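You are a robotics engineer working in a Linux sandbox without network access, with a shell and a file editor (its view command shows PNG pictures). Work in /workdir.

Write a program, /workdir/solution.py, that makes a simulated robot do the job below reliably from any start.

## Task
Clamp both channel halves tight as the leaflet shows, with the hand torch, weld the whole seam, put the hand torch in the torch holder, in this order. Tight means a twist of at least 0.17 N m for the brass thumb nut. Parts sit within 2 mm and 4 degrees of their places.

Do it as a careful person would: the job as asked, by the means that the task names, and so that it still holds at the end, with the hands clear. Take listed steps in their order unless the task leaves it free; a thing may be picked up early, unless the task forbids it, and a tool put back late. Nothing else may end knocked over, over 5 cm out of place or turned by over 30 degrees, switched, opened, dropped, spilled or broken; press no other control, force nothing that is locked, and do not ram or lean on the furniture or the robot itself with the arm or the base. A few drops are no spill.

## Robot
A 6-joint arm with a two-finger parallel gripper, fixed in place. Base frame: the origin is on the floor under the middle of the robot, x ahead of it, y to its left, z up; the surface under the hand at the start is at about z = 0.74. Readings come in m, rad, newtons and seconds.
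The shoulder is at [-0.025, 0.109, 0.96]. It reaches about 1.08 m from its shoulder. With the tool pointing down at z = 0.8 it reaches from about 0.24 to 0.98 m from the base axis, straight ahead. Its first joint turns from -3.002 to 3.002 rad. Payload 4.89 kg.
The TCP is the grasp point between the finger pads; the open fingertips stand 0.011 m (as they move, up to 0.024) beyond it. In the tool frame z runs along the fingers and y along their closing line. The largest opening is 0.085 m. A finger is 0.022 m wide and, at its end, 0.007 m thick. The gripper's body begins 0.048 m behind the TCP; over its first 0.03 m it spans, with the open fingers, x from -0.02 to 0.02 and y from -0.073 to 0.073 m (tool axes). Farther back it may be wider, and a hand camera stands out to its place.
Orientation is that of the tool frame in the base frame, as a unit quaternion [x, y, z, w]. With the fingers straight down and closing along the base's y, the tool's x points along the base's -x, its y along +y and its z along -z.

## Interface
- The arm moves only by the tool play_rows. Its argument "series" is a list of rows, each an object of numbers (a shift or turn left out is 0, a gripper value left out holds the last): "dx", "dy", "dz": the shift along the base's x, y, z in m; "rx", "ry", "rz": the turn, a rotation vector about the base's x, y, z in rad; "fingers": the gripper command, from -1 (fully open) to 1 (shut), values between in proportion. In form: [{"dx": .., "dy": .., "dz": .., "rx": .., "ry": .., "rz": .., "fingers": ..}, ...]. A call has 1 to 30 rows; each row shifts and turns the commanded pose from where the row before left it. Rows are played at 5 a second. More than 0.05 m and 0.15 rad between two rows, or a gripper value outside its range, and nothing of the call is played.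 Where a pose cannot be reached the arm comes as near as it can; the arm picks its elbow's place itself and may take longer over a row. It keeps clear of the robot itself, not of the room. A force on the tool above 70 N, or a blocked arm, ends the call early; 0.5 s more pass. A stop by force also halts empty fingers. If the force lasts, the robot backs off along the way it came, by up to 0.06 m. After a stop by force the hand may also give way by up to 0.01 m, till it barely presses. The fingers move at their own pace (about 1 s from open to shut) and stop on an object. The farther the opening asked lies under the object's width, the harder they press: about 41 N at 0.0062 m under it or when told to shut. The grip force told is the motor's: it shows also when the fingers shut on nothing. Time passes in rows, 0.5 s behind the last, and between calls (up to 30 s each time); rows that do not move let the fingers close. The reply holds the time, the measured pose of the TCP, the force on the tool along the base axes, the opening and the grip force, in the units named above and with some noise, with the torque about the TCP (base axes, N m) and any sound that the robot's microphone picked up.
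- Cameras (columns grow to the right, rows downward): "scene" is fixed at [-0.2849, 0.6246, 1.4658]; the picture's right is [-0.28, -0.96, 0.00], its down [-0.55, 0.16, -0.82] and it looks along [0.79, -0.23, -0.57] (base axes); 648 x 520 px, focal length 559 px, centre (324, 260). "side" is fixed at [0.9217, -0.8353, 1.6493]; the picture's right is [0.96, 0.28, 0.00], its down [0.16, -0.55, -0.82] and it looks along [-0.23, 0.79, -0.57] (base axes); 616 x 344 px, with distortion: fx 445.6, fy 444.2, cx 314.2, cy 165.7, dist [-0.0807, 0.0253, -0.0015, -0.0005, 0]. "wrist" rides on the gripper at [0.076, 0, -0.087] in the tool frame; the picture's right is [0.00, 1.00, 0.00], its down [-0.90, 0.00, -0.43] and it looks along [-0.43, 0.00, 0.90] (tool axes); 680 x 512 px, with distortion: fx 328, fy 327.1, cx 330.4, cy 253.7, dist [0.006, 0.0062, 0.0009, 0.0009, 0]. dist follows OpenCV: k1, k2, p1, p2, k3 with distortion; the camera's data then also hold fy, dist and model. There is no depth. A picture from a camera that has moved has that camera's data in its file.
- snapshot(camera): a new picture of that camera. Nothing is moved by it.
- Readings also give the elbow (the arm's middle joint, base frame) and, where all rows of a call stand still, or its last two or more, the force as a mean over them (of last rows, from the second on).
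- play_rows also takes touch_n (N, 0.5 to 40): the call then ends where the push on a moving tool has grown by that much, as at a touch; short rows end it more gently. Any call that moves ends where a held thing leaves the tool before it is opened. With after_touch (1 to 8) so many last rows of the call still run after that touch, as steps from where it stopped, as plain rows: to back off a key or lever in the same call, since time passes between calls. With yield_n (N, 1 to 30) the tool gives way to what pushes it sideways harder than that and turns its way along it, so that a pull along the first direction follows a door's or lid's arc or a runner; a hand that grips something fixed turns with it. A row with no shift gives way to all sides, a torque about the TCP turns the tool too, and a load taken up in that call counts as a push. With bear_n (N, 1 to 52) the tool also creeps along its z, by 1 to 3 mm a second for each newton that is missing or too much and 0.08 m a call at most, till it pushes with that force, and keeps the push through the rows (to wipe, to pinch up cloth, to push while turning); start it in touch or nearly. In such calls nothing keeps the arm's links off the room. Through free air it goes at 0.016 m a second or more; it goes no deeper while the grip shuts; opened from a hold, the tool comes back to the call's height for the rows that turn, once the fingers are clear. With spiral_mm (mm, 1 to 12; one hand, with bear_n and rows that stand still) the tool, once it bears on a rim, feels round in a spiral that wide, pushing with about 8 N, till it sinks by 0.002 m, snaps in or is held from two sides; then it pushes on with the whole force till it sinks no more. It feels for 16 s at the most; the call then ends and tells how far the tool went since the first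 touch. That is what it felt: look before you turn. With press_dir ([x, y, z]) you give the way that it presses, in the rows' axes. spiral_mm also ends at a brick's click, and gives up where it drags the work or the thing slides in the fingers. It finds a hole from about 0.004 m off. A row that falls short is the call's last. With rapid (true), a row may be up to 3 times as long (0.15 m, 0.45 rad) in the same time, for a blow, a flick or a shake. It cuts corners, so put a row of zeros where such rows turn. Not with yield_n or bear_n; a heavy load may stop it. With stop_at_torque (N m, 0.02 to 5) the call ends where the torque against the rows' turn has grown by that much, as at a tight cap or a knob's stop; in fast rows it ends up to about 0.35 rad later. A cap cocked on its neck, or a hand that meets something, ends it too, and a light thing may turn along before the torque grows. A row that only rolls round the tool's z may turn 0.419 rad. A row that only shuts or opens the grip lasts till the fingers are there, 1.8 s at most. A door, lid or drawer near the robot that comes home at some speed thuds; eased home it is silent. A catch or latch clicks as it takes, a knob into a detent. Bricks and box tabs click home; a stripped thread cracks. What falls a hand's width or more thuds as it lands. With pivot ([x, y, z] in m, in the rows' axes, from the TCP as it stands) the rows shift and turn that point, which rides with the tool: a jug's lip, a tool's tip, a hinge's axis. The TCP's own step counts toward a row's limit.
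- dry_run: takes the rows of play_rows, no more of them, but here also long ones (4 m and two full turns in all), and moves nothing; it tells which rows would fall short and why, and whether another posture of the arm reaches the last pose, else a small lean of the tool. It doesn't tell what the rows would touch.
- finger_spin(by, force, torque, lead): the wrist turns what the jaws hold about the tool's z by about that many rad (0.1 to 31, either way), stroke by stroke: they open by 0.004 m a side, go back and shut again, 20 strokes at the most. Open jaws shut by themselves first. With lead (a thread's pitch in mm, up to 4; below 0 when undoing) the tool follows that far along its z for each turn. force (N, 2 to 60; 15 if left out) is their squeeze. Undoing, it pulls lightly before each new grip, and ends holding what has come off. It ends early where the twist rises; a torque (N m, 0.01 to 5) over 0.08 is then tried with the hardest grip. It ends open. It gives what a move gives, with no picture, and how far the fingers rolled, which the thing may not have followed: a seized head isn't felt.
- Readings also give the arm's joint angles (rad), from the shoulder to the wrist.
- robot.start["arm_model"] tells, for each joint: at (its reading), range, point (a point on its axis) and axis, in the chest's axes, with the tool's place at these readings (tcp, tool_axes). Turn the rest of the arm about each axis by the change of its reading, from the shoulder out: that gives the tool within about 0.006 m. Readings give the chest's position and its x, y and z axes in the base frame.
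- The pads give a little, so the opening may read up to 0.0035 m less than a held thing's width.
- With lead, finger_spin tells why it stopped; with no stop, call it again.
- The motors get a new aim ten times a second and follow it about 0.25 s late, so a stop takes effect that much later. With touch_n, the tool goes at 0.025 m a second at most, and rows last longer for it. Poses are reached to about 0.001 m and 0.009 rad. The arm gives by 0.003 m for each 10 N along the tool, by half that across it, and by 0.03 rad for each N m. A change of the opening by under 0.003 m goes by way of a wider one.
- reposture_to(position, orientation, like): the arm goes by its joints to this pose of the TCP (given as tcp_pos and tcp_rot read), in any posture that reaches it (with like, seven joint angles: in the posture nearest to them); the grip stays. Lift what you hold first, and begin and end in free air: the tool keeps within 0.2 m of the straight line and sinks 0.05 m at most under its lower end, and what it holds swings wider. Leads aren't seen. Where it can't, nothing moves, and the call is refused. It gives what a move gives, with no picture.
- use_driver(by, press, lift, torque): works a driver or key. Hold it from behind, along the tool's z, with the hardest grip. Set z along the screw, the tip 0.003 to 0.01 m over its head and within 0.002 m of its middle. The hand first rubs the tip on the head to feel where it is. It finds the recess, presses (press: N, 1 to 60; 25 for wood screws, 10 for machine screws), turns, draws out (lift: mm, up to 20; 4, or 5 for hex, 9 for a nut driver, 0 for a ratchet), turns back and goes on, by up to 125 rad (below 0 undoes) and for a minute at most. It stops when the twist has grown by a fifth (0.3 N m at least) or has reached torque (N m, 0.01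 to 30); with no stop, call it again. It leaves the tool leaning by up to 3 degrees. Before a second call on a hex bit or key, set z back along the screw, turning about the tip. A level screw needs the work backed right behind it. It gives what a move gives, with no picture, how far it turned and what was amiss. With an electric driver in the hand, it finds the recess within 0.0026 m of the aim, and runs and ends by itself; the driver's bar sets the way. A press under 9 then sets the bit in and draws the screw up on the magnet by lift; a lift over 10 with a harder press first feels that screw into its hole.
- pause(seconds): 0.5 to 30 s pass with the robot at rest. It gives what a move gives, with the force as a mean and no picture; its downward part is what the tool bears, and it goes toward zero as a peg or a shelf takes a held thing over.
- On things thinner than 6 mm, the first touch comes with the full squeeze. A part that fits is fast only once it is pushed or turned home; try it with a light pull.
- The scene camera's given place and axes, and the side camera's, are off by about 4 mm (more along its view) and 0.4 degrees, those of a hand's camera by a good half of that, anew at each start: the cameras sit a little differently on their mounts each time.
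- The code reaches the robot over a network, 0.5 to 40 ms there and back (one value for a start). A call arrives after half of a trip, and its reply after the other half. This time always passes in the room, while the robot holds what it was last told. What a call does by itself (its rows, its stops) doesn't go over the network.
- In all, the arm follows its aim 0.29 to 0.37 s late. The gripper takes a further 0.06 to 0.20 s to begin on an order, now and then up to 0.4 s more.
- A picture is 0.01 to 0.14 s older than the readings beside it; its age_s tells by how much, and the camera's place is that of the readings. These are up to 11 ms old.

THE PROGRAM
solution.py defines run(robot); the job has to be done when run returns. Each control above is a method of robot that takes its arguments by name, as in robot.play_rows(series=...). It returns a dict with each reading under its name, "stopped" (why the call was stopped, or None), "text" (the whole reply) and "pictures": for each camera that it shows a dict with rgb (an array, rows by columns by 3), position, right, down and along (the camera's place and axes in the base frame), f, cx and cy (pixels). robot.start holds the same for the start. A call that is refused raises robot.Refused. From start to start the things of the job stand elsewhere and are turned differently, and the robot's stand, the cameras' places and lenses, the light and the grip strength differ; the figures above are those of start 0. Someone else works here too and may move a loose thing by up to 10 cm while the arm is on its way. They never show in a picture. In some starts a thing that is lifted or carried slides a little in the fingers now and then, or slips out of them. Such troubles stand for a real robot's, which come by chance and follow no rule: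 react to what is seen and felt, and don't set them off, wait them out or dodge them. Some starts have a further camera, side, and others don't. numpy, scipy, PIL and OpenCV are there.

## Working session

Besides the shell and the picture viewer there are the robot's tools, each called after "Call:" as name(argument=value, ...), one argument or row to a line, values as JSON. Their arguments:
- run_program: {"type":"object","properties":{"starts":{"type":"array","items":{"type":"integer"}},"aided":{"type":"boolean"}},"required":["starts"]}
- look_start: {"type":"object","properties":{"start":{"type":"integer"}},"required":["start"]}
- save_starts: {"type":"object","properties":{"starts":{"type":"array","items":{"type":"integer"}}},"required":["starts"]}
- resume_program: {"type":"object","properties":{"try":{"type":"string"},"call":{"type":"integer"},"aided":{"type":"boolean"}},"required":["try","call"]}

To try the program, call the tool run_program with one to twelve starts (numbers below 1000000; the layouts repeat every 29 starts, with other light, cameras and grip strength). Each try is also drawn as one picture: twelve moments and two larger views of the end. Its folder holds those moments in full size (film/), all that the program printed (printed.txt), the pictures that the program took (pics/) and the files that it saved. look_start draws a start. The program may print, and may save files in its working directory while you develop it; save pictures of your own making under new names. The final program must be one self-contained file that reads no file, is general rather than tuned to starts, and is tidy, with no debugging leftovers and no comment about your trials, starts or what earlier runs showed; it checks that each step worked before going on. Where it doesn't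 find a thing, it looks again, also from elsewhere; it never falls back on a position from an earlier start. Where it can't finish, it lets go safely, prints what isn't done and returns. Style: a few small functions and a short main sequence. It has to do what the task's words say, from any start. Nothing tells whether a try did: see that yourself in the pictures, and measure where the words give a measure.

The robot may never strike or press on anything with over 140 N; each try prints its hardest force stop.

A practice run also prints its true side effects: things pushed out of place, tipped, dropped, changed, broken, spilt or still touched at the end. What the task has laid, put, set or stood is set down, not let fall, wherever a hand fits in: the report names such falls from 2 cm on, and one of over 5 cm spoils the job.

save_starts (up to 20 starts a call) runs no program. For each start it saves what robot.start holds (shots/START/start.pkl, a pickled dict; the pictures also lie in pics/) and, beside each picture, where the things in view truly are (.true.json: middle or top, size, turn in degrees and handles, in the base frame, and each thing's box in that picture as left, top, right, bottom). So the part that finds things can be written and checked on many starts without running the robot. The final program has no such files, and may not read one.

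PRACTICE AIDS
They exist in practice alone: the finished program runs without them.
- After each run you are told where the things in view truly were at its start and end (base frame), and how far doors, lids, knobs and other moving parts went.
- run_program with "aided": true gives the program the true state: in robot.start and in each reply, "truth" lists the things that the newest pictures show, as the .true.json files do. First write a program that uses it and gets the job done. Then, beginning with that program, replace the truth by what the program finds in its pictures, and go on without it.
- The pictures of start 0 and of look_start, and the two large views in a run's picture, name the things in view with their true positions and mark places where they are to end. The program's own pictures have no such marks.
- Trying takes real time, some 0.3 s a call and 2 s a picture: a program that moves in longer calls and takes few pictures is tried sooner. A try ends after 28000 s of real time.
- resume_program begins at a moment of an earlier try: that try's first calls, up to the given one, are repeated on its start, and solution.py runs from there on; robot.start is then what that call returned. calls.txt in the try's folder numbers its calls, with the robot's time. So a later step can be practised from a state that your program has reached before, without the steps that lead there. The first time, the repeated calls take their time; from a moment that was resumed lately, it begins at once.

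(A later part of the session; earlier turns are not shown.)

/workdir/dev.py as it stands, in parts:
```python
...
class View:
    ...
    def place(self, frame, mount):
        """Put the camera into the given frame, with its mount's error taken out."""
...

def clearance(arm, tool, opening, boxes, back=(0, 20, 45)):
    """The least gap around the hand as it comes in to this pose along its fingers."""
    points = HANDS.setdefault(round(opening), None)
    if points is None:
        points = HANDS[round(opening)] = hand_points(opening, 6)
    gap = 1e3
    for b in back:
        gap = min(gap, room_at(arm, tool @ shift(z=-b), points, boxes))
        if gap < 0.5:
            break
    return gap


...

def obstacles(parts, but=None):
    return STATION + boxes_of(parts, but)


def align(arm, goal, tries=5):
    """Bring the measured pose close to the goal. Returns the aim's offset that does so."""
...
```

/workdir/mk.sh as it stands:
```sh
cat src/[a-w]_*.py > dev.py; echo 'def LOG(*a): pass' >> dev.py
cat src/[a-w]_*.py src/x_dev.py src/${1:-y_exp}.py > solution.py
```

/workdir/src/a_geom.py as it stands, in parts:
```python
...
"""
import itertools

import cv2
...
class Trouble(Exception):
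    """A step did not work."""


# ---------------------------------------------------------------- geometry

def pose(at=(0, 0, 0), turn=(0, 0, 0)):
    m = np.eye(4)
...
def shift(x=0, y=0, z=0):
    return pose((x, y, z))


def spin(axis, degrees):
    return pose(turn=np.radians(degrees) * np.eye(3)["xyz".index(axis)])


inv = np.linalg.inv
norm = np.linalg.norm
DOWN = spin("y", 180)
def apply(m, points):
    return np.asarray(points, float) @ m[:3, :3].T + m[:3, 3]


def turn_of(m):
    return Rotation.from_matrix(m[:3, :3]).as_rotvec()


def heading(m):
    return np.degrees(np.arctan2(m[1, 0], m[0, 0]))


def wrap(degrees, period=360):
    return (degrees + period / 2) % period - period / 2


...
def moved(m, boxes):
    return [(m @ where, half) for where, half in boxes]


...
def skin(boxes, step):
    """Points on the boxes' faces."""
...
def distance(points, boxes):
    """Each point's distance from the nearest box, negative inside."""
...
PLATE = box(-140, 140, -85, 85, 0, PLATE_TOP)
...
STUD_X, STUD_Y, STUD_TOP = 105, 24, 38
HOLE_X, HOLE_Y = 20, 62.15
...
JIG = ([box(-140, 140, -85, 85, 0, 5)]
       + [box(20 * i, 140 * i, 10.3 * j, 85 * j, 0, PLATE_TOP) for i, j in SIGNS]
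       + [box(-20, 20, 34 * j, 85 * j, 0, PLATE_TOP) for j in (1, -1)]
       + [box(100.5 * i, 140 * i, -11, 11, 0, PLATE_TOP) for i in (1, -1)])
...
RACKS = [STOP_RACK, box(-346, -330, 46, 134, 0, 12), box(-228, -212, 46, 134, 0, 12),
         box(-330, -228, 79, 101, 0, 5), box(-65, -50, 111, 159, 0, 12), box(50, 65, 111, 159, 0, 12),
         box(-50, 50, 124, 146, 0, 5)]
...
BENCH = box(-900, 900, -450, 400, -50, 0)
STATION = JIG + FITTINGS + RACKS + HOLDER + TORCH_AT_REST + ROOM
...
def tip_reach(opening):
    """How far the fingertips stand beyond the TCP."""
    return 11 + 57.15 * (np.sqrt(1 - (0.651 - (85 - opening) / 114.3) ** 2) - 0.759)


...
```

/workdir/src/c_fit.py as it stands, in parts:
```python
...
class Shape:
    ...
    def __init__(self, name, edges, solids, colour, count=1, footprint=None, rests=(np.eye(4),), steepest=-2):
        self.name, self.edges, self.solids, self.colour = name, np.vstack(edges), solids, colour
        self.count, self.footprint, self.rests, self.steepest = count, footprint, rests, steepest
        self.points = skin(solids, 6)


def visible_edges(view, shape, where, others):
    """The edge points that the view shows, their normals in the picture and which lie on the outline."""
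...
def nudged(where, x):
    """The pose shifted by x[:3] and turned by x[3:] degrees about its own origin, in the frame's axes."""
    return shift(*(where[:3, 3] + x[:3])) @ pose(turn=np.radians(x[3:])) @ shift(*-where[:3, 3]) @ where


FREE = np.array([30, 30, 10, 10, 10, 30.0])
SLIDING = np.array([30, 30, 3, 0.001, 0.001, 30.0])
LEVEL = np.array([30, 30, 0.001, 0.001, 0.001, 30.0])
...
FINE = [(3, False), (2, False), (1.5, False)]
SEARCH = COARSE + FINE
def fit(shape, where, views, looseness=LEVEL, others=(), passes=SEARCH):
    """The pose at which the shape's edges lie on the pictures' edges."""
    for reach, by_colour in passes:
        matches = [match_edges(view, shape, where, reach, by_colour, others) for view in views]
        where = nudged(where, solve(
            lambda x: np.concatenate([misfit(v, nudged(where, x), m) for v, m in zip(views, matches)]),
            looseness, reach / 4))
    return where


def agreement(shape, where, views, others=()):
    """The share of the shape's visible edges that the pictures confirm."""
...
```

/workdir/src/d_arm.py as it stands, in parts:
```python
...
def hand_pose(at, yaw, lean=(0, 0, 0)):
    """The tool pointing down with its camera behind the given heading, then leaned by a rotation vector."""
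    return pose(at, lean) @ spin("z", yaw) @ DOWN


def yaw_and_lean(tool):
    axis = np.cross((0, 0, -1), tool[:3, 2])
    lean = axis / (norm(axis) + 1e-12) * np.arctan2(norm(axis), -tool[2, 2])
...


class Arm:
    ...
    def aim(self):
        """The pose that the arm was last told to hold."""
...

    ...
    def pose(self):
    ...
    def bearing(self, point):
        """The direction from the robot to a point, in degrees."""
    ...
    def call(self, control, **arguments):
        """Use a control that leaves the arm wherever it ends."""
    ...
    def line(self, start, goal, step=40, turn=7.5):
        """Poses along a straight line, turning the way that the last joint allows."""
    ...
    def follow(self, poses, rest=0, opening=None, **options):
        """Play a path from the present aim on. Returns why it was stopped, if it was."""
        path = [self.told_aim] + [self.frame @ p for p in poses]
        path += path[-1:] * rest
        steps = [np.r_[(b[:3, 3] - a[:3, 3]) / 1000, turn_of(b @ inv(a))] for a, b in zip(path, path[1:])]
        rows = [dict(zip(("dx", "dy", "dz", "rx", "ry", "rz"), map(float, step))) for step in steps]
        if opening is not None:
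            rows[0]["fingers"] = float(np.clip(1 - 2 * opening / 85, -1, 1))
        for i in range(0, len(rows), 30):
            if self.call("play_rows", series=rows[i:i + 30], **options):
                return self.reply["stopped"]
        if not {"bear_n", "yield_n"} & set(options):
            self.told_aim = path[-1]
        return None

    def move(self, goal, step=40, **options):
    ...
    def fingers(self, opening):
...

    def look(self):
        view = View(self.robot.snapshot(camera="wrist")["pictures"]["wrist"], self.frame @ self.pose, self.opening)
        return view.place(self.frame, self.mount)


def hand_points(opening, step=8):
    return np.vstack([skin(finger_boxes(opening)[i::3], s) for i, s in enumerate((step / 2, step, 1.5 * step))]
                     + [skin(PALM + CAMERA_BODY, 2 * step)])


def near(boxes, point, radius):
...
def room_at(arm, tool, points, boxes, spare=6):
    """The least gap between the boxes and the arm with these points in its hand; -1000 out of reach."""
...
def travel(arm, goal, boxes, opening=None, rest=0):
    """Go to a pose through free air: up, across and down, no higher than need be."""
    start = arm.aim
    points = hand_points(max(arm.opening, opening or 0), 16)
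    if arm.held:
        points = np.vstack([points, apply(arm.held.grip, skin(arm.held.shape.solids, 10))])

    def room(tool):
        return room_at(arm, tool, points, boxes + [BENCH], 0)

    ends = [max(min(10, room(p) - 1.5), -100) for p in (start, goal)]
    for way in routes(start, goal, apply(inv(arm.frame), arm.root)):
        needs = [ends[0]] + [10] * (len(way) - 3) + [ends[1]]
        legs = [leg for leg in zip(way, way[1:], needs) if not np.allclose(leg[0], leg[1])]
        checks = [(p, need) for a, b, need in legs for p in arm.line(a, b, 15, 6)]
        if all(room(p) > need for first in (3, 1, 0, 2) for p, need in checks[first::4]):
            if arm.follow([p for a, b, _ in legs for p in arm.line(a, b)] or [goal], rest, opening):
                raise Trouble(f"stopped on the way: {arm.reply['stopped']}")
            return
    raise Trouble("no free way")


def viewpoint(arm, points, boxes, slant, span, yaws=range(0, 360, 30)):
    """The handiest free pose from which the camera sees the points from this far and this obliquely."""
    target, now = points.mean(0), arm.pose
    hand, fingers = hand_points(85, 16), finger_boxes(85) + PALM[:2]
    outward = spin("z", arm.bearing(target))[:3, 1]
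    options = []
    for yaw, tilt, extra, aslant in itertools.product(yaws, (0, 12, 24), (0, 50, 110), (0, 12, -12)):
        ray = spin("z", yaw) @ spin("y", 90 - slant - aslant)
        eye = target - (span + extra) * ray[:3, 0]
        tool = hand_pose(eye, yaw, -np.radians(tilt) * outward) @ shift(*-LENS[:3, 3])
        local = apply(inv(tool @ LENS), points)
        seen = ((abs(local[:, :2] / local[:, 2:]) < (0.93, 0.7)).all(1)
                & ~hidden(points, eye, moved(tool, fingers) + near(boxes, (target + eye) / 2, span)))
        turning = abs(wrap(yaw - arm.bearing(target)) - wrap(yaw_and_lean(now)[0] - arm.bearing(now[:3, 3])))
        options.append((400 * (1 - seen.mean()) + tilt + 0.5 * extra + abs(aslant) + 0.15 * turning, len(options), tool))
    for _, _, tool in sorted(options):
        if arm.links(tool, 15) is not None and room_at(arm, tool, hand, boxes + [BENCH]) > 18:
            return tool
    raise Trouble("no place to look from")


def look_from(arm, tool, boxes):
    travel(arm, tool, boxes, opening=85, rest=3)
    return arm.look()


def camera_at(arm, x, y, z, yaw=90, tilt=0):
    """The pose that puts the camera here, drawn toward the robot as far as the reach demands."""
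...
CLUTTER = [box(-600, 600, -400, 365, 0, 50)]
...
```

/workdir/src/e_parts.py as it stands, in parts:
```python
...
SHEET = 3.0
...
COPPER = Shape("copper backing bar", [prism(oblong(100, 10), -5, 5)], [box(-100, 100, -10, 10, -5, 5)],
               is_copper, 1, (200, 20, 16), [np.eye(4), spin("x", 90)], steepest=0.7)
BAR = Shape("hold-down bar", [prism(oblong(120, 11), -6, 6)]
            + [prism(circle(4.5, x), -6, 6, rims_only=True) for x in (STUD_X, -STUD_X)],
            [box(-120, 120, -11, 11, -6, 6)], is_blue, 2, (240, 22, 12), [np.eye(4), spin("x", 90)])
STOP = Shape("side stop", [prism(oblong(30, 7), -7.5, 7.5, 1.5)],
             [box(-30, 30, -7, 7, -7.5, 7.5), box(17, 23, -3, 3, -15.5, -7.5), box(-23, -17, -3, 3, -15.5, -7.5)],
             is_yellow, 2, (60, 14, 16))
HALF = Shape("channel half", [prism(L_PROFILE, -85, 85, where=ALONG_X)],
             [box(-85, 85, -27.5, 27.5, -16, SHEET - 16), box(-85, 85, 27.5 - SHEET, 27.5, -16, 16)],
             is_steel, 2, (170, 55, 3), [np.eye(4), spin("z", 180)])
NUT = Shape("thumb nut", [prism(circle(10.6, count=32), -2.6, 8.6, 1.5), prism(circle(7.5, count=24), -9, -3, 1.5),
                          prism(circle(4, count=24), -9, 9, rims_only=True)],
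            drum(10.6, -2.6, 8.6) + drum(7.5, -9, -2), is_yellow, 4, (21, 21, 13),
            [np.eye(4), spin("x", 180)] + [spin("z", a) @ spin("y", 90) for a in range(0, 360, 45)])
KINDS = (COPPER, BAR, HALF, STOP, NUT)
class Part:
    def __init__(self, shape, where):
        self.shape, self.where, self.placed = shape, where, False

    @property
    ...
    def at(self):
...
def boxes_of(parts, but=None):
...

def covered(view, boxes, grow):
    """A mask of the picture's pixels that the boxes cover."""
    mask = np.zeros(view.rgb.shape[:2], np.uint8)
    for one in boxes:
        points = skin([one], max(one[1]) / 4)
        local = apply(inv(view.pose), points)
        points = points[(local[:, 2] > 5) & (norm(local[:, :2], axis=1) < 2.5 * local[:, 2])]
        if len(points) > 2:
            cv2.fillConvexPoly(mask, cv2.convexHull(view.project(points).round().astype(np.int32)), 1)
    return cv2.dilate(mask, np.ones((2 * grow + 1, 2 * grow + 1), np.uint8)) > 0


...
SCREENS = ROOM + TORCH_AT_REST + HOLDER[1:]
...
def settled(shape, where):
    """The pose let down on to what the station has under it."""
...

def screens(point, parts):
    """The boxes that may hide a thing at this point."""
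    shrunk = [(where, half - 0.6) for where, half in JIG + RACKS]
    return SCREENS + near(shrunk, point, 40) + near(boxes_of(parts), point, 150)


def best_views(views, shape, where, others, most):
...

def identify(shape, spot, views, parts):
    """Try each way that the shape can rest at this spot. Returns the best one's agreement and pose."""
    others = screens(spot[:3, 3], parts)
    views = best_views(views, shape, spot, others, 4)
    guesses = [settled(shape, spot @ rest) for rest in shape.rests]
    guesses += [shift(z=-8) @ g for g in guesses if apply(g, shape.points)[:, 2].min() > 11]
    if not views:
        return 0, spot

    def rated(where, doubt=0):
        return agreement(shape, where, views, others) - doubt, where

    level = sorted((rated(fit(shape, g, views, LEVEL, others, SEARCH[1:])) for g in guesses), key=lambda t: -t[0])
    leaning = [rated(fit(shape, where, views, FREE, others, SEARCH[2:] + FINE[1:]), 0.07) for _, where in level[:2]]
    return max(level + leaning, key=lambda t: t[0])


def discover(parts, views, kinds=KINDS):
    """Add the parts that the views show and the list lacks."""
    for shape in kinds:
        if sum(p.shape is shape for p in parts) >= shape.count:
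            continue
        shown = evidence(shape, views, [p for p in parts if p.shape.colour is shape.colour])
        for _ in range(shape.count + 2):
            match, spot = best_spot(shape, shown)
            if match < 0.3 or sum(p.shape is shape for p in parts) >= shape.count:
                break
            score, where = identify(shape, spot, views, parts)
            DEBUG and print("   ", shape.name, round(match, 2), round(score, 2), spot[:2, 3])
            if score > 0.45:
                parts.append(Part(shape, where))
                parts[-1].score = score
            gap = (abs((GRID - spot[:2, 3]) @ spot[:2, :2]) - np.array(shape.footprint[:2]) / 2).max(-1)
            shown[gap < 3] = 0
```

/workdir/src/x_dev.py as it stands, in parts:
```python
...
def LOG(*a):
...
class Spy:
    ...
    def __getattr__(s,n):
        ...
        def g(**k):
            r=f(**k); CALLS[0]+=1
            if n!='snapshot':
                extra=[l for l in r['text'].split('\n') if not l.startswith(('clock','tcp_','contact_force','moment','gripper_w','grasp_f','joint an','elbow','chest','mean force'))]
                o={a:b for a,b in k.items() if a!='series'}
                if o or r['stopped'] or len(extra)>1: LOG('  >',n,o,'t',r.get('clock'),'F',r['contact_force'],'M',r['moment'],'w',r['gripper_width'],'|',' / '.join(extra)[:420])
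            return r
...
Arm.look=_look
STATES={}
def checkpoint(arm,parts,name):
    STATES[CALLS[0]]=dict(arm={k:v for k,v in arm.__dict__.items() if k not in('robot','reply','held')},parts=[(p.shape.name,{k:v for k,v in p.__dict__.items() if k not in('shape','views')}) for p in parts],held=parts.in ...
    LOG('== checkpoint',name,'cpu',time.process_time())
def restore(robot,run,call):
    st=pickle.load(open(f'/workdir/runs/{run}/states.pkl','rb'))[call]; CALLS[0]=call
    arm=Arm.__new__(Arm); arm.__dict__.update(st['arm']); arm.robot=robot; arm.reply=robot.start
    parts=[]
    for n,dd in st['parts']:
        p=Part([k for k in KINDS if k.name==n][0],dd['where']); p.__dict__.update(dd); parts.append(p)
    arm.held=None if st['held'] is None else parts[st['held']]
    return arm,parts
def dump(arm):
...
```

View /workdir/v/a.png

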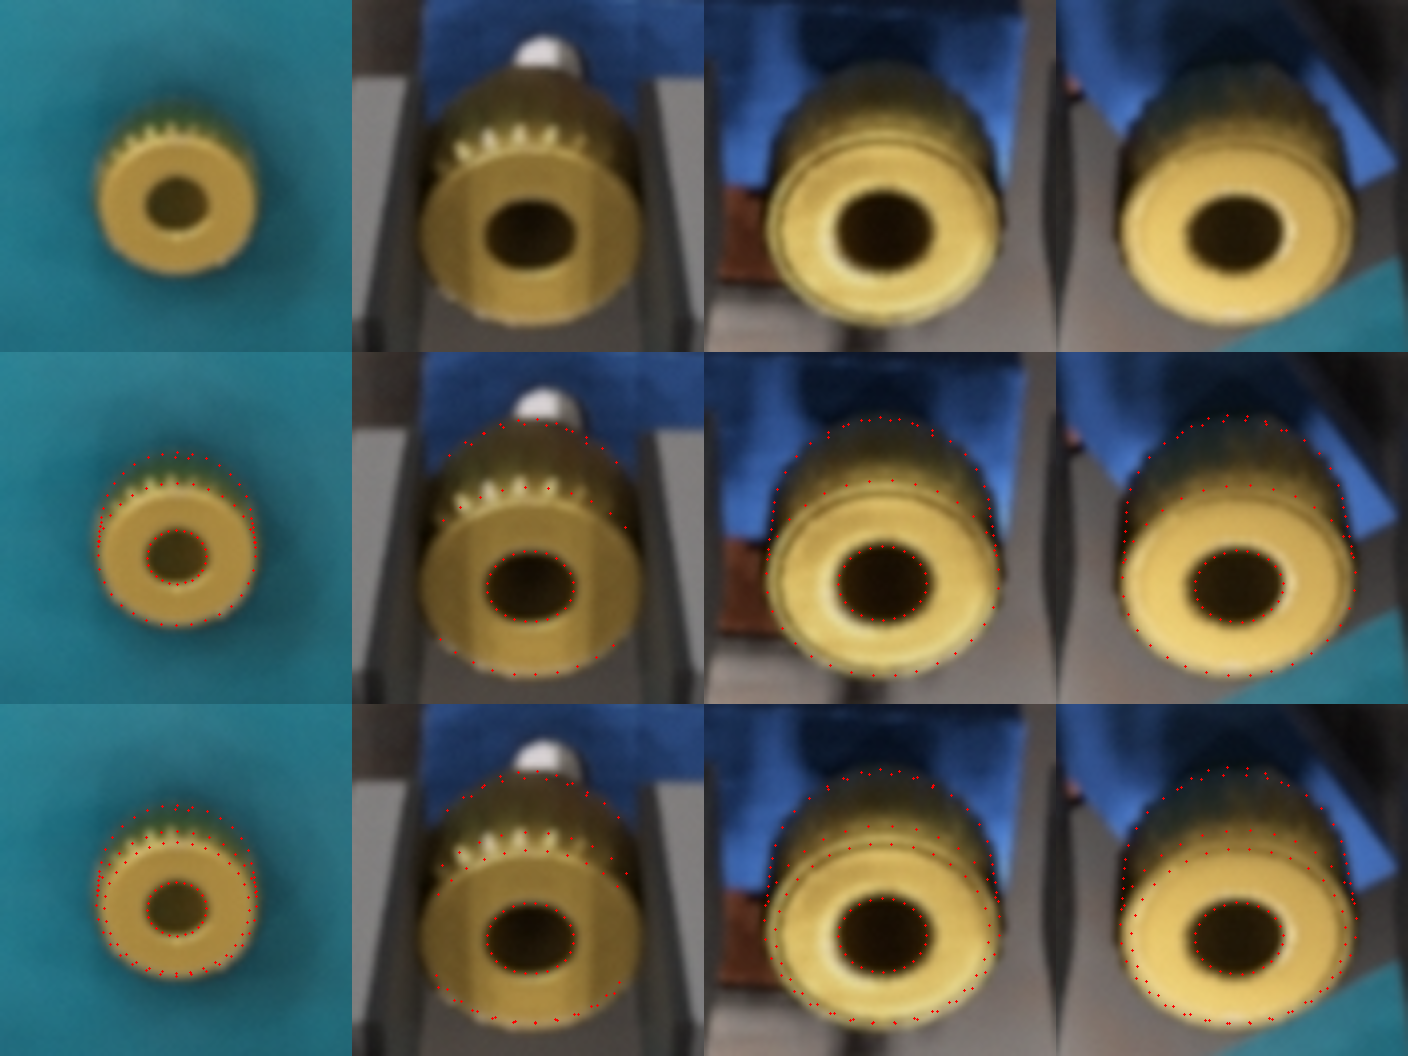

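```bash
cd /workdir && python3 - <<'E'
p='src/c_fit.py'; s=open(p).read()
s=s.replace('''    """The pose at which the shape's edges lie on the pictures' edges."""
''','''    """The pose at which the shape's edges lie on the pictures' edges."""
    if shape.is_round and abs(where[2, 2]) > 0.9:
        looseness = np.r_[looseness[:5], 0.001]
''')
s=s.replace('''        self.points = skin(solids, 6)''','''        self.points, self.is_round = skin(solids, 6), len(solids) > 5''')
open(p,'w').write(s)

p='src/d_arm.py'; s=open(p).read()
s=s.replace('''        if not {"bear_n", "yield_n"} & set(options):
            self.told_aim = path[-1]
        return None''','''        if "bear_n" not in options:
            miss = difference(self.told_aim, path[-1])
            self.told_aim = nudged(path[-1], miss * (0.5 if rest and poses and not options else 0))
        return None''')
s=s.replace('''    def look(self):''','''    def align(self, goal):
        """Go to a pose in free air, and correct it a few times by what is measured."""
        for _ in range(4):
            if self.move(goal, 10, rest=1):
                raise Trouble("the hand met something")
            LOG("align", difference(self.pose, goal))
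            if (abs(difference(self.pose, goal)) < (0.6, 0.6, 1, 0.5, 0.5, 0.22)).all():
                return

    def look(self):''')
s=s.replace("def clearance","def clearance")
s=s.replace('''def look_from(arm, tool, boxes):
    travel(arm, tool, boxes, opening=85, rest=3)''','''def look_from(arm, tool, boxes, opening=85):
    travel(arm, tool, boxes, opening, rest=2)''')
open(p,'w').write(s)

p='src/c_fit.py'; s=open(p).read()
s=s.replace('''FREE = np.array''','''def difference(where, origin):
    """The nudge that leads from the origin to the pose."""
    return np.r_[where[:3, 3] - origin[:3, 3], np.degrees(turn_of(where @ inv(origin)))]


FREE = np.array''')
open(p,'w').write(s)

p='src/e_parts.py'; s=open(p).read()
s=s.replace('''    def __init__(self, shape, where):
        self.shape, self.where, self.placed = shape, where, False
''','''    """A loose part: where it is, the views that show it there, and the place on the jig that it fills."""

    def __init__(self, shape, where, views=()):
        self.shape, self.where, self.views, self.place = shape, where, list(views), None
        self.grip, self.width = None, None
''')
s=s.replace('''def screens(point, parts):
    """The boxes that may hide a thing at this point."""
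    shrunk = [(where, half - 0.6) for where, half in JIG + RACKS]
    return SCREENS + near(shrunk, point, 40) + near(boxes_of(parts), point, 150)''','''def screens(point, parts, but=None):
    """The boxes that may hide a thing at this point."""
    shrunk = [(where, half - 0.6) for where, half in near(JIG + RACKS, point, 40) + near(boxes_of(parts, but), point, 150)]
    return SCREENS + shrunk''')
s=s.replace('''def identify(shape, spot, views, parts):
    """Try each way that the shape can rest at this spot. Returns the best one's agreement and pose."""
    others = screens(spot[:3, 3], parts)
''','''def identify(shape, spot, views, others):
    """Try each way that the shape can rest at this spot. Returns the best one's agreement and pose."""
''')
s=s.replace("score, where = identify(shape, spot, views, parts)","score, where = identify(shape, spot, views, screens(spot[:3, 3], parts))")
s=s.replace("parts.append(Part(shape, where))","parts.append(Part(shape, where, views))").replace("score > 0.45","score > 0.55")
s+='''

def still_there(part, parts, views):
    """Refine the part's pose in new views. False if they show that it has gone or moved."""
    others = screens(part.at, parts, part)
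    views = best_views(views, part.shape, part.where, others, 3)
    if sum(visible_edges(v, part.shape, part.where, others)[3].sum() for v in views) < 25:
        return True
    where = fit(part.shape, part.where, views, LEVEL, others, SEARCH[1:])
    miss, score = difference(where, part.where), agreement(part.shape, where, views, others)
    LOG("still there", part.shape.name, miss, score)
    if score < 0.5 or norm(miss[:3]) > 4 or abs(miss[5]) > 3 + 12 * part.shape.is_round:
        return False
    if part.place is None:
        part.where = where
    return True


ROUNDS = [[(-300, -70, 90), (-300, -300, 90), (0, -300, 90), (250, -260, 90), (450, -200, 90), (450, -40, 90),
           (220, -20, 90), (0, 30, 90)],
          [(-150, 0, 180), (-400, -180, 150), (-150, -400, 90), (150, -400, 90), (480, -300, 60), (520, 40, 120),
           (200, 120, 30), (60, 140, 90), (60, -100, 0)]]


def survey(arm, parts, views=()):
    """Look over the bench and bring the list of parts up to date; from more places while one is missing."""
    views = list(views)
    for places in ROUNDS:
        for x, y, yaw in places:
            with contextlib.suppress(Unreachable):
                views.append(look_from(arm, camera_at(arm, x, y, 350, yaw), STATION + CLUTTER))
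        parts[:] = [part for part in parts if still_there(part, parts, views)]
        discover(parts, views)
        if len(parts) == sum(shape.count for shape in KINDS):
            return


def inspect(arm, parts, part):
    """Look at a small part from near by to see how it lies: from two sides unless it plainly stands upright."""
    yaws = np.arange(0, 360, 30)
    for slant in (38, 20):
        tool = viewpoint(arm, apply(part.where, part.shape.points[::9]), obstacles(parts), slant, 165, yaws)
        part.views.append(look_from(arm, tool, obstacles(parts)))
        others, flat = screens(part.at, parts, part), shift(*part.at) @ spin("z", heading(part.where))
        score, part.where = identify(part.shape, flat, part.views, others)
        LOG("inspect", part.at, tilt_of(part.where), score)
        if score < 0.5 or agreement(part.shape, part.where, part.views[-1:], others) < 0.4:
            raise Trouble(f"the {part.shape.name} is not where it was")
        if score > 0.75 and tilt_of(part.where) < 0.1 and len(part.views) > 1:
            return
        yaws = yaws[abs(wrap(yaws - yaw_and_lean(tool)[0])) > 70]
'''
s=s.replace('''def covered(''','''def obstacles(parts, but=None):
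    return STATION + boxes_of(parts, but)


def covered(''')
open(p,'w').write(s)

p='src/a_geom.py'; s=open(p).read()
s=s.replace("import itertools\n","import contextlib\nimport functools\nimport heapq\nimport itertools\n")
s=s.replace('''    """A step did not work."""
''','''    """A step did not work."""


class Unreachable(Trouble):
    """The hand cannot get to a pose; nothing has moved."""
''')
s=s.replace('''def wrap(''','''def tilt_of(m):
    return np.degrees(np.arccos(np.clip(m[2, 2], -1, 1)))


def wrap(''')
open(p,'w').write(s)
p='src/d_arm.py'; s=open(p).read()
s=s.replace('raise Trouble("no free way")','raise Unreachable("no free way")').replace('raise Trouble("no place to look from")','raise Unreachable("no place to look from")')
s=s.replace('''def hand_points(opening, step=8):
''','''@functools.lru_cache(None)
def hand_points(opening, step):
''').replace("points = hand_points(max(arm.opening, opening or 0), 16)","points = hand_points(round(max(arm.opening, opening or 0)), 16)")
open(p,'w').write(s)
E
cat > src/f_grasp.py <<'E'


# ---------------------------------------------------------------- choosing a grasp

class Grasp:
    """A way to hold a shape: the tool's pose in the shape's frame and the width between the pads."""

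    def __init__(self, hold, width, cost):
        self.hold, self.width, self.cost = hold, width, cost


def pinches(frames, width, depths, offsets, pitches, cost=0):
    """Grasps that close along each frame's y. The first depth and offset are the ones liked best."""
    return [Grasp(frame @ spin("z", flip) @ spin("y", pitch) @ DOWN @ shift(offset, 0, depth - tip_reach(width)),
                  width, cost + 3 * abs(depth - depths[0]) + abs(offset - offsets[0]))
            for frame, flip, depth, offset, pitch in itertools.product(frames, (0, 180), depths, offsets, pitches)]


PITCHES = (0, 12, -12, 24, -24, 36, -36)
ALL_ROUND = range(-180, 180, 9)
GRASPS = {
    COPPER: pinches([np.eye(4)], 20, (3,), (6, 0), PITCHES),
    BAR: pinches([np.eye(4)], 22, (3.5, 0), (14, 0, 35, 55), PITCHES),
    HALF: pinches([shift(0, 27.5 - SHEET / 2, 16)], SHEET, (14,), (0, 18, -18), PITCHES),
    STOP: (pinches([np.eye(4)], 14, (5, 1.5), (0, 8, -8, 16, -16), PITCHES)
           + pinches([spin("z", 90)], 60, (5, 1.5), (0, 6, -6), ALL_ROUND, 25)),
    NUT: (pinches([shift(z=3) @ spin("z", a) for a in range(0, 180, 15)], 22, (5, 2), (0, 4, -4), ALL_ROUND)
          + pinches([spin("z", a) @ spin("x", 90) for a in range(0, 360, 15)], 18, (5, 1, -2), (0, 4, -4), (0,), 20)),
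}


def clearance(arm, tool, opening, boxes, backs):
    """The least gap around the hand as it comes in to this pose along its fingers."""
    gap = 1e3
    for back in backs:
        gap = min(gap, room_at(arm, tool @ shift(z=-back), hand_points(opening, 6), boxes))
        if gap < 0.5:
            break
    return gap


def best_opening(arm, shape, where, grasp, boxes):
    """The gap that the hand has around a part held like this, and the opening that leaves the most."""
    tool = where @ grasp.hold
    shut = clearance(arm, tool, grasp.width, boxes + [BENCH], [0])
    if shut < 0.5:
        return shut, grasp.width
    around = boxes + moved(where, shape.solids)
    return max((min(clearance(arm, tool, opening, around, (0, 15, 35, HOVER)), 3 * shut), opening)
               for opening in np.minimum(grasp.width + np.array([5, 9, 16]), 85))


HOVER = 60


def options(arm, shape, where, boxes, price):
    """The grasps that the hand can take on a part, with their openings: the better ones first."""
    queue = []
    for grasp in GRASPS[shape]:
        tool = where @ grasp.hold
        if tilt_of(tool) > 128 and abs(tool[2, 1]) < 0.35 and price(grasp) is not None:
            yaw, lean = yaw_and_lean(tool)
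            awkward = 15 * norm(lean) + 30 * abs(tool[2, 1]) + abs(wrap(yaw - arm.bearing(where[:3, 3]))) / 40
            heapq.heappush(queue, (grasp.cost + price(grasp) + awkward, len(queue), grasp, None))
    while queue:
        cost, index, grasp, opening = heapq.heappop(queue)
        if opening is not None:
            yield grasp, opening
            continue
        gap, opening = best_opening(arm, shape, where, grasp, boxes)
        if gap > 0.8:
            heapq.heappush(queue, (cost + 15 * max(0, 3.5 - gap), index, grasp, opening))


def if_square(grasp):
    """The price of a grasp for fitting a part: only those from straight above will do."""
    return 0 if tilt_of(grasp.hold) > 179 else None


def lie(shape, where):
    """How a part lies (0 upright, 1 on its side, 2 upside down) and by how many degrees it misses that."""
    way = round(tilt_of(where) / 90)
    return way, max(abs(tilt_of(where) - 90 * way), 0 if shape.is_round else 57 * abs(where[2, 0]))


@functools.lru_cache(None)
def landing(shape, grasp):
    """The most upright way to set a part down from this grasp: its price and pose on the bare bench."""
    hand, choices = hand_points(grasp.width, 16), []
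    for pitch in range(-51, 52, 3):
        where = spin("y", pitch) @ DOWN @ inv(grasp.hold)
        way, miss = lie(shape, where)
        where[:3, 3] = 0, 0, -(shape.points @ where[2, :3]).min()
        if miss < (13 if shape.is_round else 7):
            heights = apply(where @ grasp.hold, hand)[:, 2] - np.where(hand[:, 2] < -40, 5, 1.2)
            choices += [(100 * way + 2 * miss + 0.2 * abs(pitch), pitch, where)] * bool(heights.min() > 0)
    price, _, where = min(choices, default=(None, 0, None))
    return price, where


SPOTS = [np.array([x, y, 0]) for x in range(-360, 441, 40) for y in range(-300, -120, 30)]


def free_pose(arm, part, grasp, boxes):
    """A pose on the bench to set the part down in, from which it can be taken on; and the opening for it."""
    shape, (price, landed) = part.shape, landing(part.shape, grasp)
    hub = apply(inv(arm.frame), arm.root)
    gaps = distance(np.array(SPOTS), boxes)
    costs = [norm(s - part.at) + 6 * max(0, 110 - gap) + 2 * max(0, abs(norm((s - hub)[:2]) - 580) - 110)
             for s, gap in zip(SPOTS, gaps)]
    now = yaw_and_lean(part.where @ grasp.hold)[0]

    def onward(next_grasp):
        if price < 100:
            return if_square(next_grasp)
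        then = landing(shape, next_grasp)[0]
        return then if then is not None and then // 100 < price // 100 else None

    for spot, turn in itertools.product([SPOTS[i] for i in np.argsort(costs)[:25]], (0, 45, -45, 90, -90, 135, -135, 180)):
        where = shift(*spot) @ spin("z", now + turn) @ landed
        if distance(apply(where, shape.points), boxes).min() > 22:
            gap, opening = best_opening(arm, shape, where, grasp, boxes)
            if gap > 2.2 and next(options(arm, shape, at_rest(shape, where), boxes, onward), None):
                return where, opening
    raise Unreachable(f"no free place for the {shape.name}")


def at_rest(shape, where):
    """The pose into which a part rocks when it is let go."""
    axis = np.cross(where[:3, 2], (0, 0, 1))
    rock = np.radians(tilt_of(where) - 90 * lie(shape, where)[0]) * axis / (norm(axis) + 1e-9)
    return settled(shape, nudged(where, np.r_[0, 0, 0, np.degrees(rock)]))
E
cat > src/g_hand.py <<'E'


# ---------------------------------------------------------------- picking and placing

def pick(arm, parts, part, grasp, opening):
    """Look once more from just above, come in along the fingers, close them on the part and lift it."""
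    view = look_from(arm, part.where @ grasp.hold @ shift(z=-HOVER), obstacles(parts), opening)
    if not still_there(part, parts, [view]):
        raise Trouble(f"the {part.shape.name} has moved")
    tool = part.where @ grasp.hold
    arm.align(tool @ shift(z=-22))
    if arm.move(tool, 5, touch_n=10):
        raise Trouble(f"the fingers met something by the {part.shape.name}")
    LOG("at grasp", difference(arm.pose, tool), arm.force)
    part.grip, part.grasp = inv(arm.pose) @ part.where, grasp
    part.grip[1, 3] = inv(grasp.hold)[1, 3]
    arm.fingers(0)
    arm.held, part.views, part.place = part, [], None
    check_held(arm)
    arm.follow(arm.line(arm.aim, shift(z=10) @ arm.aim, 5) + [shift(z=10) @ arm.aim @ shift(z=-12)], 1)
    LOG("lifted", arm.opening, arm.force)
    check_held(arm)


def check_held(arm):
    if abs(arm.opening - arm.held.grasp.width + 0.5) > min(3, 0.55 * arm.held.grasp.width):
        raise Trouble(f"the {arm.held.shape.name} is not in the fingers")


def carry(arm, parts, where):
    """Take the held part to a pose in the air, and measure how it lies in the fingers there."""
    part = arm.held
    travel(arm, where @ inv(part.grip), obstacles(parts, part), rest=2)
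    check_held(arm)
    level = shift(*arm.pose[:3, 3]) @ spin("z", yaw_and_lean(arm.pose)[0])
    views, expected = [arm.look().place(arm.frame @ level, arm.mount)], inv(level) @ arm.pose @ part.grip
    tried = []
    for slide, sink in itertools.product((0, 3, -3, 6, -6, 10, -10), (0, 4)):
        slid = bool(slide or sink)
        looseness = np.array([3, 0.5, 2, 0.1, 3, 1] if slid else [1, 0.5, 0.001, 0.001, 0.001, 1])
        found = fit(part.shape, shift(slide, 0, -sink) @ expected, views, looseness, (), FINE)
        tried.append((agreement(part.shape, found, views) - 0.07 * slid, found))
    score, found = max(tried, key=lambda t: t[0])
    LOG("in hand", difference(found, expected), score, tried[0][0])
    if score > 0.4:
        part.grip = inv(arm.pose) @ level @ found


def release(arm, opening):
    """Open the fingers and draw them back."""
    part, arm.held = arm.held, None
    part.where = arm.pose @ part.grip
    arm.fingers(opening)
    arm.move(arm.aim @ shift(z=-HOVER), 15, rest=2)


def set_down(arm, parts, where, opening):
    """Lower the held part till it touches the bench, let go and see where it has come to rest."""
    part = arm.held
    carry(arm, parts, shift(z=14) @ where)
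    arm.move(shift(z=-6) @ where @ inv(part.grip), 2, touch_n=4)
    LOG("set down", difference(arm.pose @ part.grip, where), arm.force)
    release(arm, opening)
    part.where = at_rest(part.shape, part.where)
    part.views = [arm.look()]
    if part.shape.is_round:
        inspect(arm, parts, part)
    elif not still_there(part, parts, part.views):
        raise Trouble(f"the {part.shape.name} did not stay where it was put")


def restage(arm, parts, part):
    """Move a part to a free place on the bench, turning it toward upright on the way."""
    boxes = obstacles(parts, part)
    choices = options(arm, part.shape, part.where, boxes, lambda grasp: landing(part.shape, grasp)[0])
    for grasp, opening in itertools.islice(choices, 5):
        with contextlib.suppress(Unreachable):
            where, wide = free_pose(arm, part, grasp, boxes)
            LOG("restage", part.shape.name, part.at, tilt_of(part.where), "lean", np.degrees(yaw_and_lean(part.where @ grasp.hold)[1]), grasp.width, opening, "to", where[:3, 3], tilt_of(where))
            pick(arm, parts, part, grasp, opening)
            break
    else:
        raise Trouble(f"the {part.shape.name} cannot be reached")
    set_down(arm, parts, where, wide)


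def direct_grasp(arm, parts, part, goals):
    """A grasp that suits both the part where it lies and one of its goals, or None."""
    boxes = obstacles(parts, part)
    choices = options(arm, part.shape, part.where, boxes, if_square) if tilt_of(part.where) < 4 else ()
    for grasp, opening in itertools.islice(choices, 12):
        if grasp.cost > 30:
            return None
        for goal in sorted(goals, key=lambda g: abs(wrap(yaw_and_lean(g @ grasp.hold)[0] - arm.bearing(g[:3, 3])))):
            gap, wide = best_opening(arm, part.shape, goal, grasp, boxes)
            if gap > 0.5:
                return grasp, opening, goal, wide
    return None


def fetch(arm, parts, shape, goals):
    """Take a free part of this shape in a grasp that suits a goal. Returns that goal and the opening there."""
    free = [part for part in parts if part.shape is shape and part.place is None]
    if not free:
        raise Trouble(f"no {shape.name} is in sight")
    part = min(free, key=lambda p: norm(p.at))
    if shape.is_round:
        inspect(arm, parts, part)
    for _ in range(6):
        plan = direct_grasp(arm, parts, part, goals)
        if plan:
            pick(arm, parts, part, *plan[:2])
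            return plan[2:]
        restage(arm, parts, part)
    raise Trouble(f"the {shape.name} cannot be brought upright")


def clear_jig(arm, parts):
    """Take everything off the jig that does not belong there yet."""
    for part in sorted(parts, key=lambda p: -p.at[2]):
        over = (abs(apply(part.where, part.shape.points)[:, :2]) < PLATE[1][:2] - 4).all(1)
        if part.place is None and over.any():
            if part.shape.is_round:
                inspect(arm, parts, part)
            restage(arm, parts, part)
E
cat > src/h_jig.py <<'E'


# ---------------------------------------------------------------- setting up the jig

class Place:
    """Where a part belongs on the jig, and from how high above it the part has to be guided in."""

    def __init__(self, shape, where, rim):
        self.shape, self.where, self.rim = shape, where, rim
        self.goals = [where @ spin("z", a) for a in range(0, 360, {HALF: 360, NUT: 45}.get(shape, 180))]


NUT_SEAT = 39
PLACES = ([Place(COPPER, shift(z=10), 10)]
          + [Place(STOP, shift(0, HOLE_Y * j, 22.5), 8) for j in (1, -1)]
          + [Place(HALF, shift(0, 27.5 * j, 31) @ spin("z", 90 - 90 * j), 15) for j in (1, -1)]
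          + [Place(BAR, shift(0, STUD_Y * j, 24), 20) for j in (1, -1)]
          + [Place(NUT, shift(STUD_X * i, STUD_Y * j, NUT_SEAT), 8) for j in (1, -1) for i in (1, -1)])


def height_over(arm, goal):
    """How far the held part is above its goal, the give of the arm aside."""
    return (arm.pose @ arm.held.grip)[2, 3] - goal[2, 3]


def feel_in(arm, goal, rim, spiral):
    """Bear the held part on its place and feel round till it sinks in."""
    arm.align(shift(z=rim + 2) @ goal @ inv(arm.held.grip))
    return arm.follow([], 5, bear_n=10, spiral_mm=spiral)


def lay_against_stop(arm, goal, rim, spiral):
    """Lower a channel half clear of its stop, draw it out against the stop and let it down."""
    outward = 2.5 * goal[:3, 1]
    arm.align(shift(*-outward) @ shift(z=rim + 3) @ goal @ inv(arm.held.grip))
    if not arm.move(shift(z=1.5 - rim) @ arm.aim, 3, touch_n=5):
        arm.move(shift(*1.6 * outward) @ arm.aim, 1, touch_n=3)
        arm.move(shift(z=-8) @ arm.aim, 1, touch_n=6)
    LOG("laid", difference(arm.pose @ arm.held.grip, goal))
    if height_over(arm, goal) > 1.5:
        arm.follow([], 5, bear_n=8, spiral_mm=spiral)


def check_seated(arm, parts, part, goal):
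    """Make sure by looking that a part sits in its place; from a second side too if in doubt."""
    views, others = [arm.look()], screens(goal[:3, 3], parts, part)
    for _ in range(2):
        where = fit(part.shape, goal, views, LEVEL, others, SEARCH[2:])
        free = fit(part.shape, where, views, np.array([5, 5, 5, 0.3, 3, 3]), others, FINE)
        miss, score = difference(where, goal), agreement(part.shape, where, views, others)
        LOG("seated", miss, score, difference(free, goal))
        if score > 0.6 and norm(miss[:2]) < 1.7 and abs(miss[5]) < 2 and abs(free[2, 3] - goal[2, 3]) < 1.8:
            part.where = where
            return
        yaws = yaw_and_lean(arm.pose)[0] + np.array([90, -90, 60, -60])
        tool = viewpoint(arm, apply(goal, part.shape.points[::9]), obstacles(parts), 35, 200, yaws)
        views.append(look_from(arm, tool, obstacles(parts)))
    raise Trouble(f"the {part.shape.name} does not sit in its place")


def install(arm, parts, place):
    """Fetch a part and seat it on the jig."""
    goal, opening = fetch(arm, parts, place.shape, place.goals)
    part, guide = arm.held, lay_against_stop if place.shape is HALF else feel_in
    for spiral in (3, 6):
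        carry(arm, parts, shift(z=place.rim + 7) @ goal)
        guide(arm, goal, place.rim, spiral)
        LOG("guided", difference(arm.pose @ part.grip, goal), arm.force)
        check_held(arm)
        if height_over(arm, goal) < (1.8 if place.shape is HALF else 3):
            release(arm, opening)
            check_seated(arm, parts, part, goal)
            part.place = place
            return
        arm.move(shift(z=place.rim + 7 - height_over(arm, goal)) @ arm.aim, 5)
    raise Trouble(f"the {place.shape.name} does not go in")


TIGHT = 0.26
PITCH = 1.25


def start_nut(arm, parts, place):
    """Fetch a nut, feel it on to its stud and give it the first turns."""
    goal, _ = fetch(arm, parts, NUT, place.goals)
    nut = arm.held
    for spiral in (3, 5):
        carry(arm, parts, shift(z=place.rim + 7) @ goal)
        caught = feel_in(arm, goal, place.rim, spiral)
        miss = difference(arm.pose @ nut.grip, goal)
        LOG("guided", miss, arm.force)
        check_held(arm)
        if caught and abs(miss[2] - place.rim) < 3:
            arm.call("finger_spin", by=13, force=15, torque=TIGHT, lead=PITCH)
            arm.held, nut.where = None, shift(z=place.rim - 3) @ goal
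            if not 1 < nut_gap(arm, parts, nut) < place.rim - 1:
                raise Trouble("the nut has not caught its thread")
            nut.place = place
            return nut
        arm.move(shift(z=8) @ arm.aim, 5)
    raise Trouble("the nut does not find its stud")


def nut_gap(arm, parts, nut):
    """See how far a nut on its stud is above its seat."""
    views, others = [arm.look()], screens(nut.at, parts, nut)
    upright = np.array([0.1, 0.1, 10, 0.001, 0.001, 0.001])
    tried = [fit(NUT, shift(*nut.at[:2], NUT_SEAT + z), views, upright, others, FINE) for z in range(0, 11, 2)]
    score, where = max(((agreement(NUT, w, views, others), w) for w in tried), key=lambda t: t[0])
    LOG("nut gap", where[:3, 3], score, arm.pose[:3, 3])
    if score < 0.4:
        raise Trouble("the nut is not on its stud")
    nut.where = shift(*nut.at[:2], where[2, 3])
    return where[2, 3] - NUT_SEAT


def reach_for_nut(arm, parts, nut):
    """Bring the open fingers round a nut on its stud."""
    tool = hand_pose(nut.at + (0, 0, tip_reach(22) - 2), arm.bearing(nut.at))
    if norm(arm.pose[:3, 3] - tool[:3, 3]) > 2.5:
        if norm(arm.pose[:2, 3] - tool[:2, 3]) > 2.5:
            arm.move(shift(z=max(0, 85 - arm.aim[2, 3])) @ arm.aim, 15)
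            travel(arm, tool @ shift(z=-20), obstacles(parts), 32, rest=1)
            arm.align(tool @ shift(z=-16))
        if arm.move(shift(*tool[:3, 3] - arm.aim[:3, 3]) @ arm.aim, 5, touch_n=10):
            raise Trouble("the fingers met something by the nut")


def run_down(arm, parts, nut):
    """Turn a nut down till it nearly touches the bar; any farther and it would lever the bar's other end up."""
    for _ in range(4):
        gap = nut.at[2] - NUT_SEAT
        if gap < 1.2:
            return
        reach_for_nut(arm, parts, nut)
        arm.call("finger_spin", by=2 * np.pi * (gap - 0.8) / PITCH, force=15, torque=TIGHT, lead=PITCH)
        nut_gap(arm, parts, nut)
    raise Trouble("the nut does not run down")


def tighten(arm, parts, nut):
    for _ in range(4):
        reach_for_nut(arm, parts, nut)
        tight = "torque asked" in str(arm.call("finger_spin", by=31, force=15, torque=TIGHT, lead=PITCH))
        if nut_gap(arm, parts, nut) < 1.5 and tight:
            nut.tight = True
            return
    raise Trouble("the nut does not come tight")
E
cat > src/y_tmp.py <<'E'
def run(robot):
    robot=Spy(robot); arm,parts=restore(robot,'007_start14',146)
    try:
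        for p in parts:
            p.views=[]; p.place=None
            if not p.placed: p.where=shift(*p.at[:2],{BAR:18,NUT:9}[p.shape])@spin('z',heading(p.where))
            else:
                p.place=min([q for q in PLACES if q.shape is p.shape],key=lambda q:norm(q.where[:3,3]-p.at)); p.where=p.place.where
        install(arm,parts,PLACES[6]); checkpoint(arm,parts,'bars')
        for a,b in (PLACES[7:9],PLACES[9:11]):
            first=start_nut(arm,parts,a); run_down(arm,parts,first); arm.move(shift(z=40)@arm.aim,15)
            second=start_nut(arm,parts,b); tighten(arm,parts,second); tighten(arm,parts,first); tighten(arm,parts,second); arm.move(shift(z=40)@arm.aim,15)
            checkpoint(arm,parts,'clamped')
    except Trouble as e: print('TROUBLE',e)
    finally: dump(arm)
E
python3 - <<'E'
p='/workdir/src/x_dev.py'; s=open(p).read()
s=s.replace("{k:v for k,v in p.__dict__.items() if k not in('shape','views')}","dict({k:v for k,v in p.__dict__.items() if k not in('shape','views','grasp')},views=[],place=PLACES.index(p.place) if p.place else None,gi=GRASPS[p.shape].index(p.grasp) if getattr(p,'grasp',None) else None)")
s=s.replace("p.__dict__.update(dd); parts.append(p)","p.__dict__.update(dd); parts.append(p)\n        if dd.get('place') is not None: p.place=PLACES[dd['place']]\n        if dd.get('gi') is not None: p.grasp=GRASPS[p.shape][dd['gi']]")
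s=s.replace("extra=[l for l","extra=[l for l").replace("('clock','tcp_',","('joints allow','clock','tcp_',").replace("if o or r['stopped'] or len(extra)>1","if (o and 'touch_n' not in o) or r['stopped'] or extra")
s=s.replace("LOG('== checkpoint',name,'cpu',time.process_time())","LOG('== checkpoint',name,'cpu',time.process_time(),'wall',time.time()-T0,'sim',arm.reply.get('clock'))").replace("STATES={}","STATES={}; T0=time.time()")
open(p,'w').write(s)
E
sh mk.sh y_tmp; python3 -c "import solution"
```

```text
(no output)
```

Call:
resume_program(
  try="007_start14",
  call=146,
  aided=true,
)

```text
start 14: the program ran to its end; ended at 1305 s after 140 calls; force stops 0; side effects: none; picture: runs/010_start14/film.png
truly, at the start (base frame, m): copper backing bar middle [0.637, 0.495, 0.757], turned -45.0 degrees; side stop middle [0.482, 0.291, 0.751], turned 132.0 degrees; steel channel half middle [0.269, 0.457, 0.756], turned 69.0 degrees; blue hold-down bar middle [0.388, 0.643, 0.758], turned -45.0 degrees; side stop middle [0.682, 0.007, 0.751], turned -112.0 degrees; steel channel half middle [0.345, 0.575, 0.756], turned -45.0 degrees; blue hold-down bar middle [0.425, 0.679, 0.758], turned -45.0 degrees; brass thumb nut middle [0.495, 0.225, 0.749], turned -32.0 degrees; brass thumb nut middle [0.554, 0.133, 0.749], turned 62.0 degrees; brass thumb nut middle [0.368, 0.377, 0.749], turned 158.0 degrees; brass thumb nut middle [0.862, 0.108, 0.749], turned -57.0 degrees; hand torch middle [0.786, 0.156, 0.829], turned -45.0 degrees; seam jig middle [0.541, 0.399, 0.759], turned -45.0 degrees; torch holder top [0.771, 0.141, 0.747], turned -45.0 degrees
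truly, at the end (base frame, m): copper backing bar middle [0.54, 0.4, 0.75], turned -45.0 degrees; side stop middle [0.497, 0.355, 0.758], turned 135.0 degrees; steel channel half middle [0.56, 0.419, 0.771], turned -45.0 degrees; blue hold-down bar middle [0.558, 0.417, 0.764], turned -45.0 degrees; side stop middle [0.585, 0.444, 0.758], turned -45.0 degrees; steel channel half middle [0.521, 0.38, 0.771], turned 135.0 degrees; blue hold-down bar middle [0.524, 0.382, 0.764], turned 135.0 degrees; brass thumb nut middle [0.484, 0.491, 0.779], turned -74.0 degrees; brass thumb nut middle [0.598, 0.308, 0.779], turned 58.0 degrees; brass thumb nut middle [0.632, 0.342, 0.779], turned 123.0 degrees; brass thumb nut middle [0.45, 0.457, 0.779], turned -119.0 degrees; hand torch middle [0.786, 0.156, 0.829], turned -45.0 degrees; seam jig middle [0.541, 0.399, 0.759], turned -45.0 degrees; jig leaflet middle [0.465, 0.833, 0.873], turned -44.0 degrees; hand torch cable middle [0.851, 0.403, 0.773]
```

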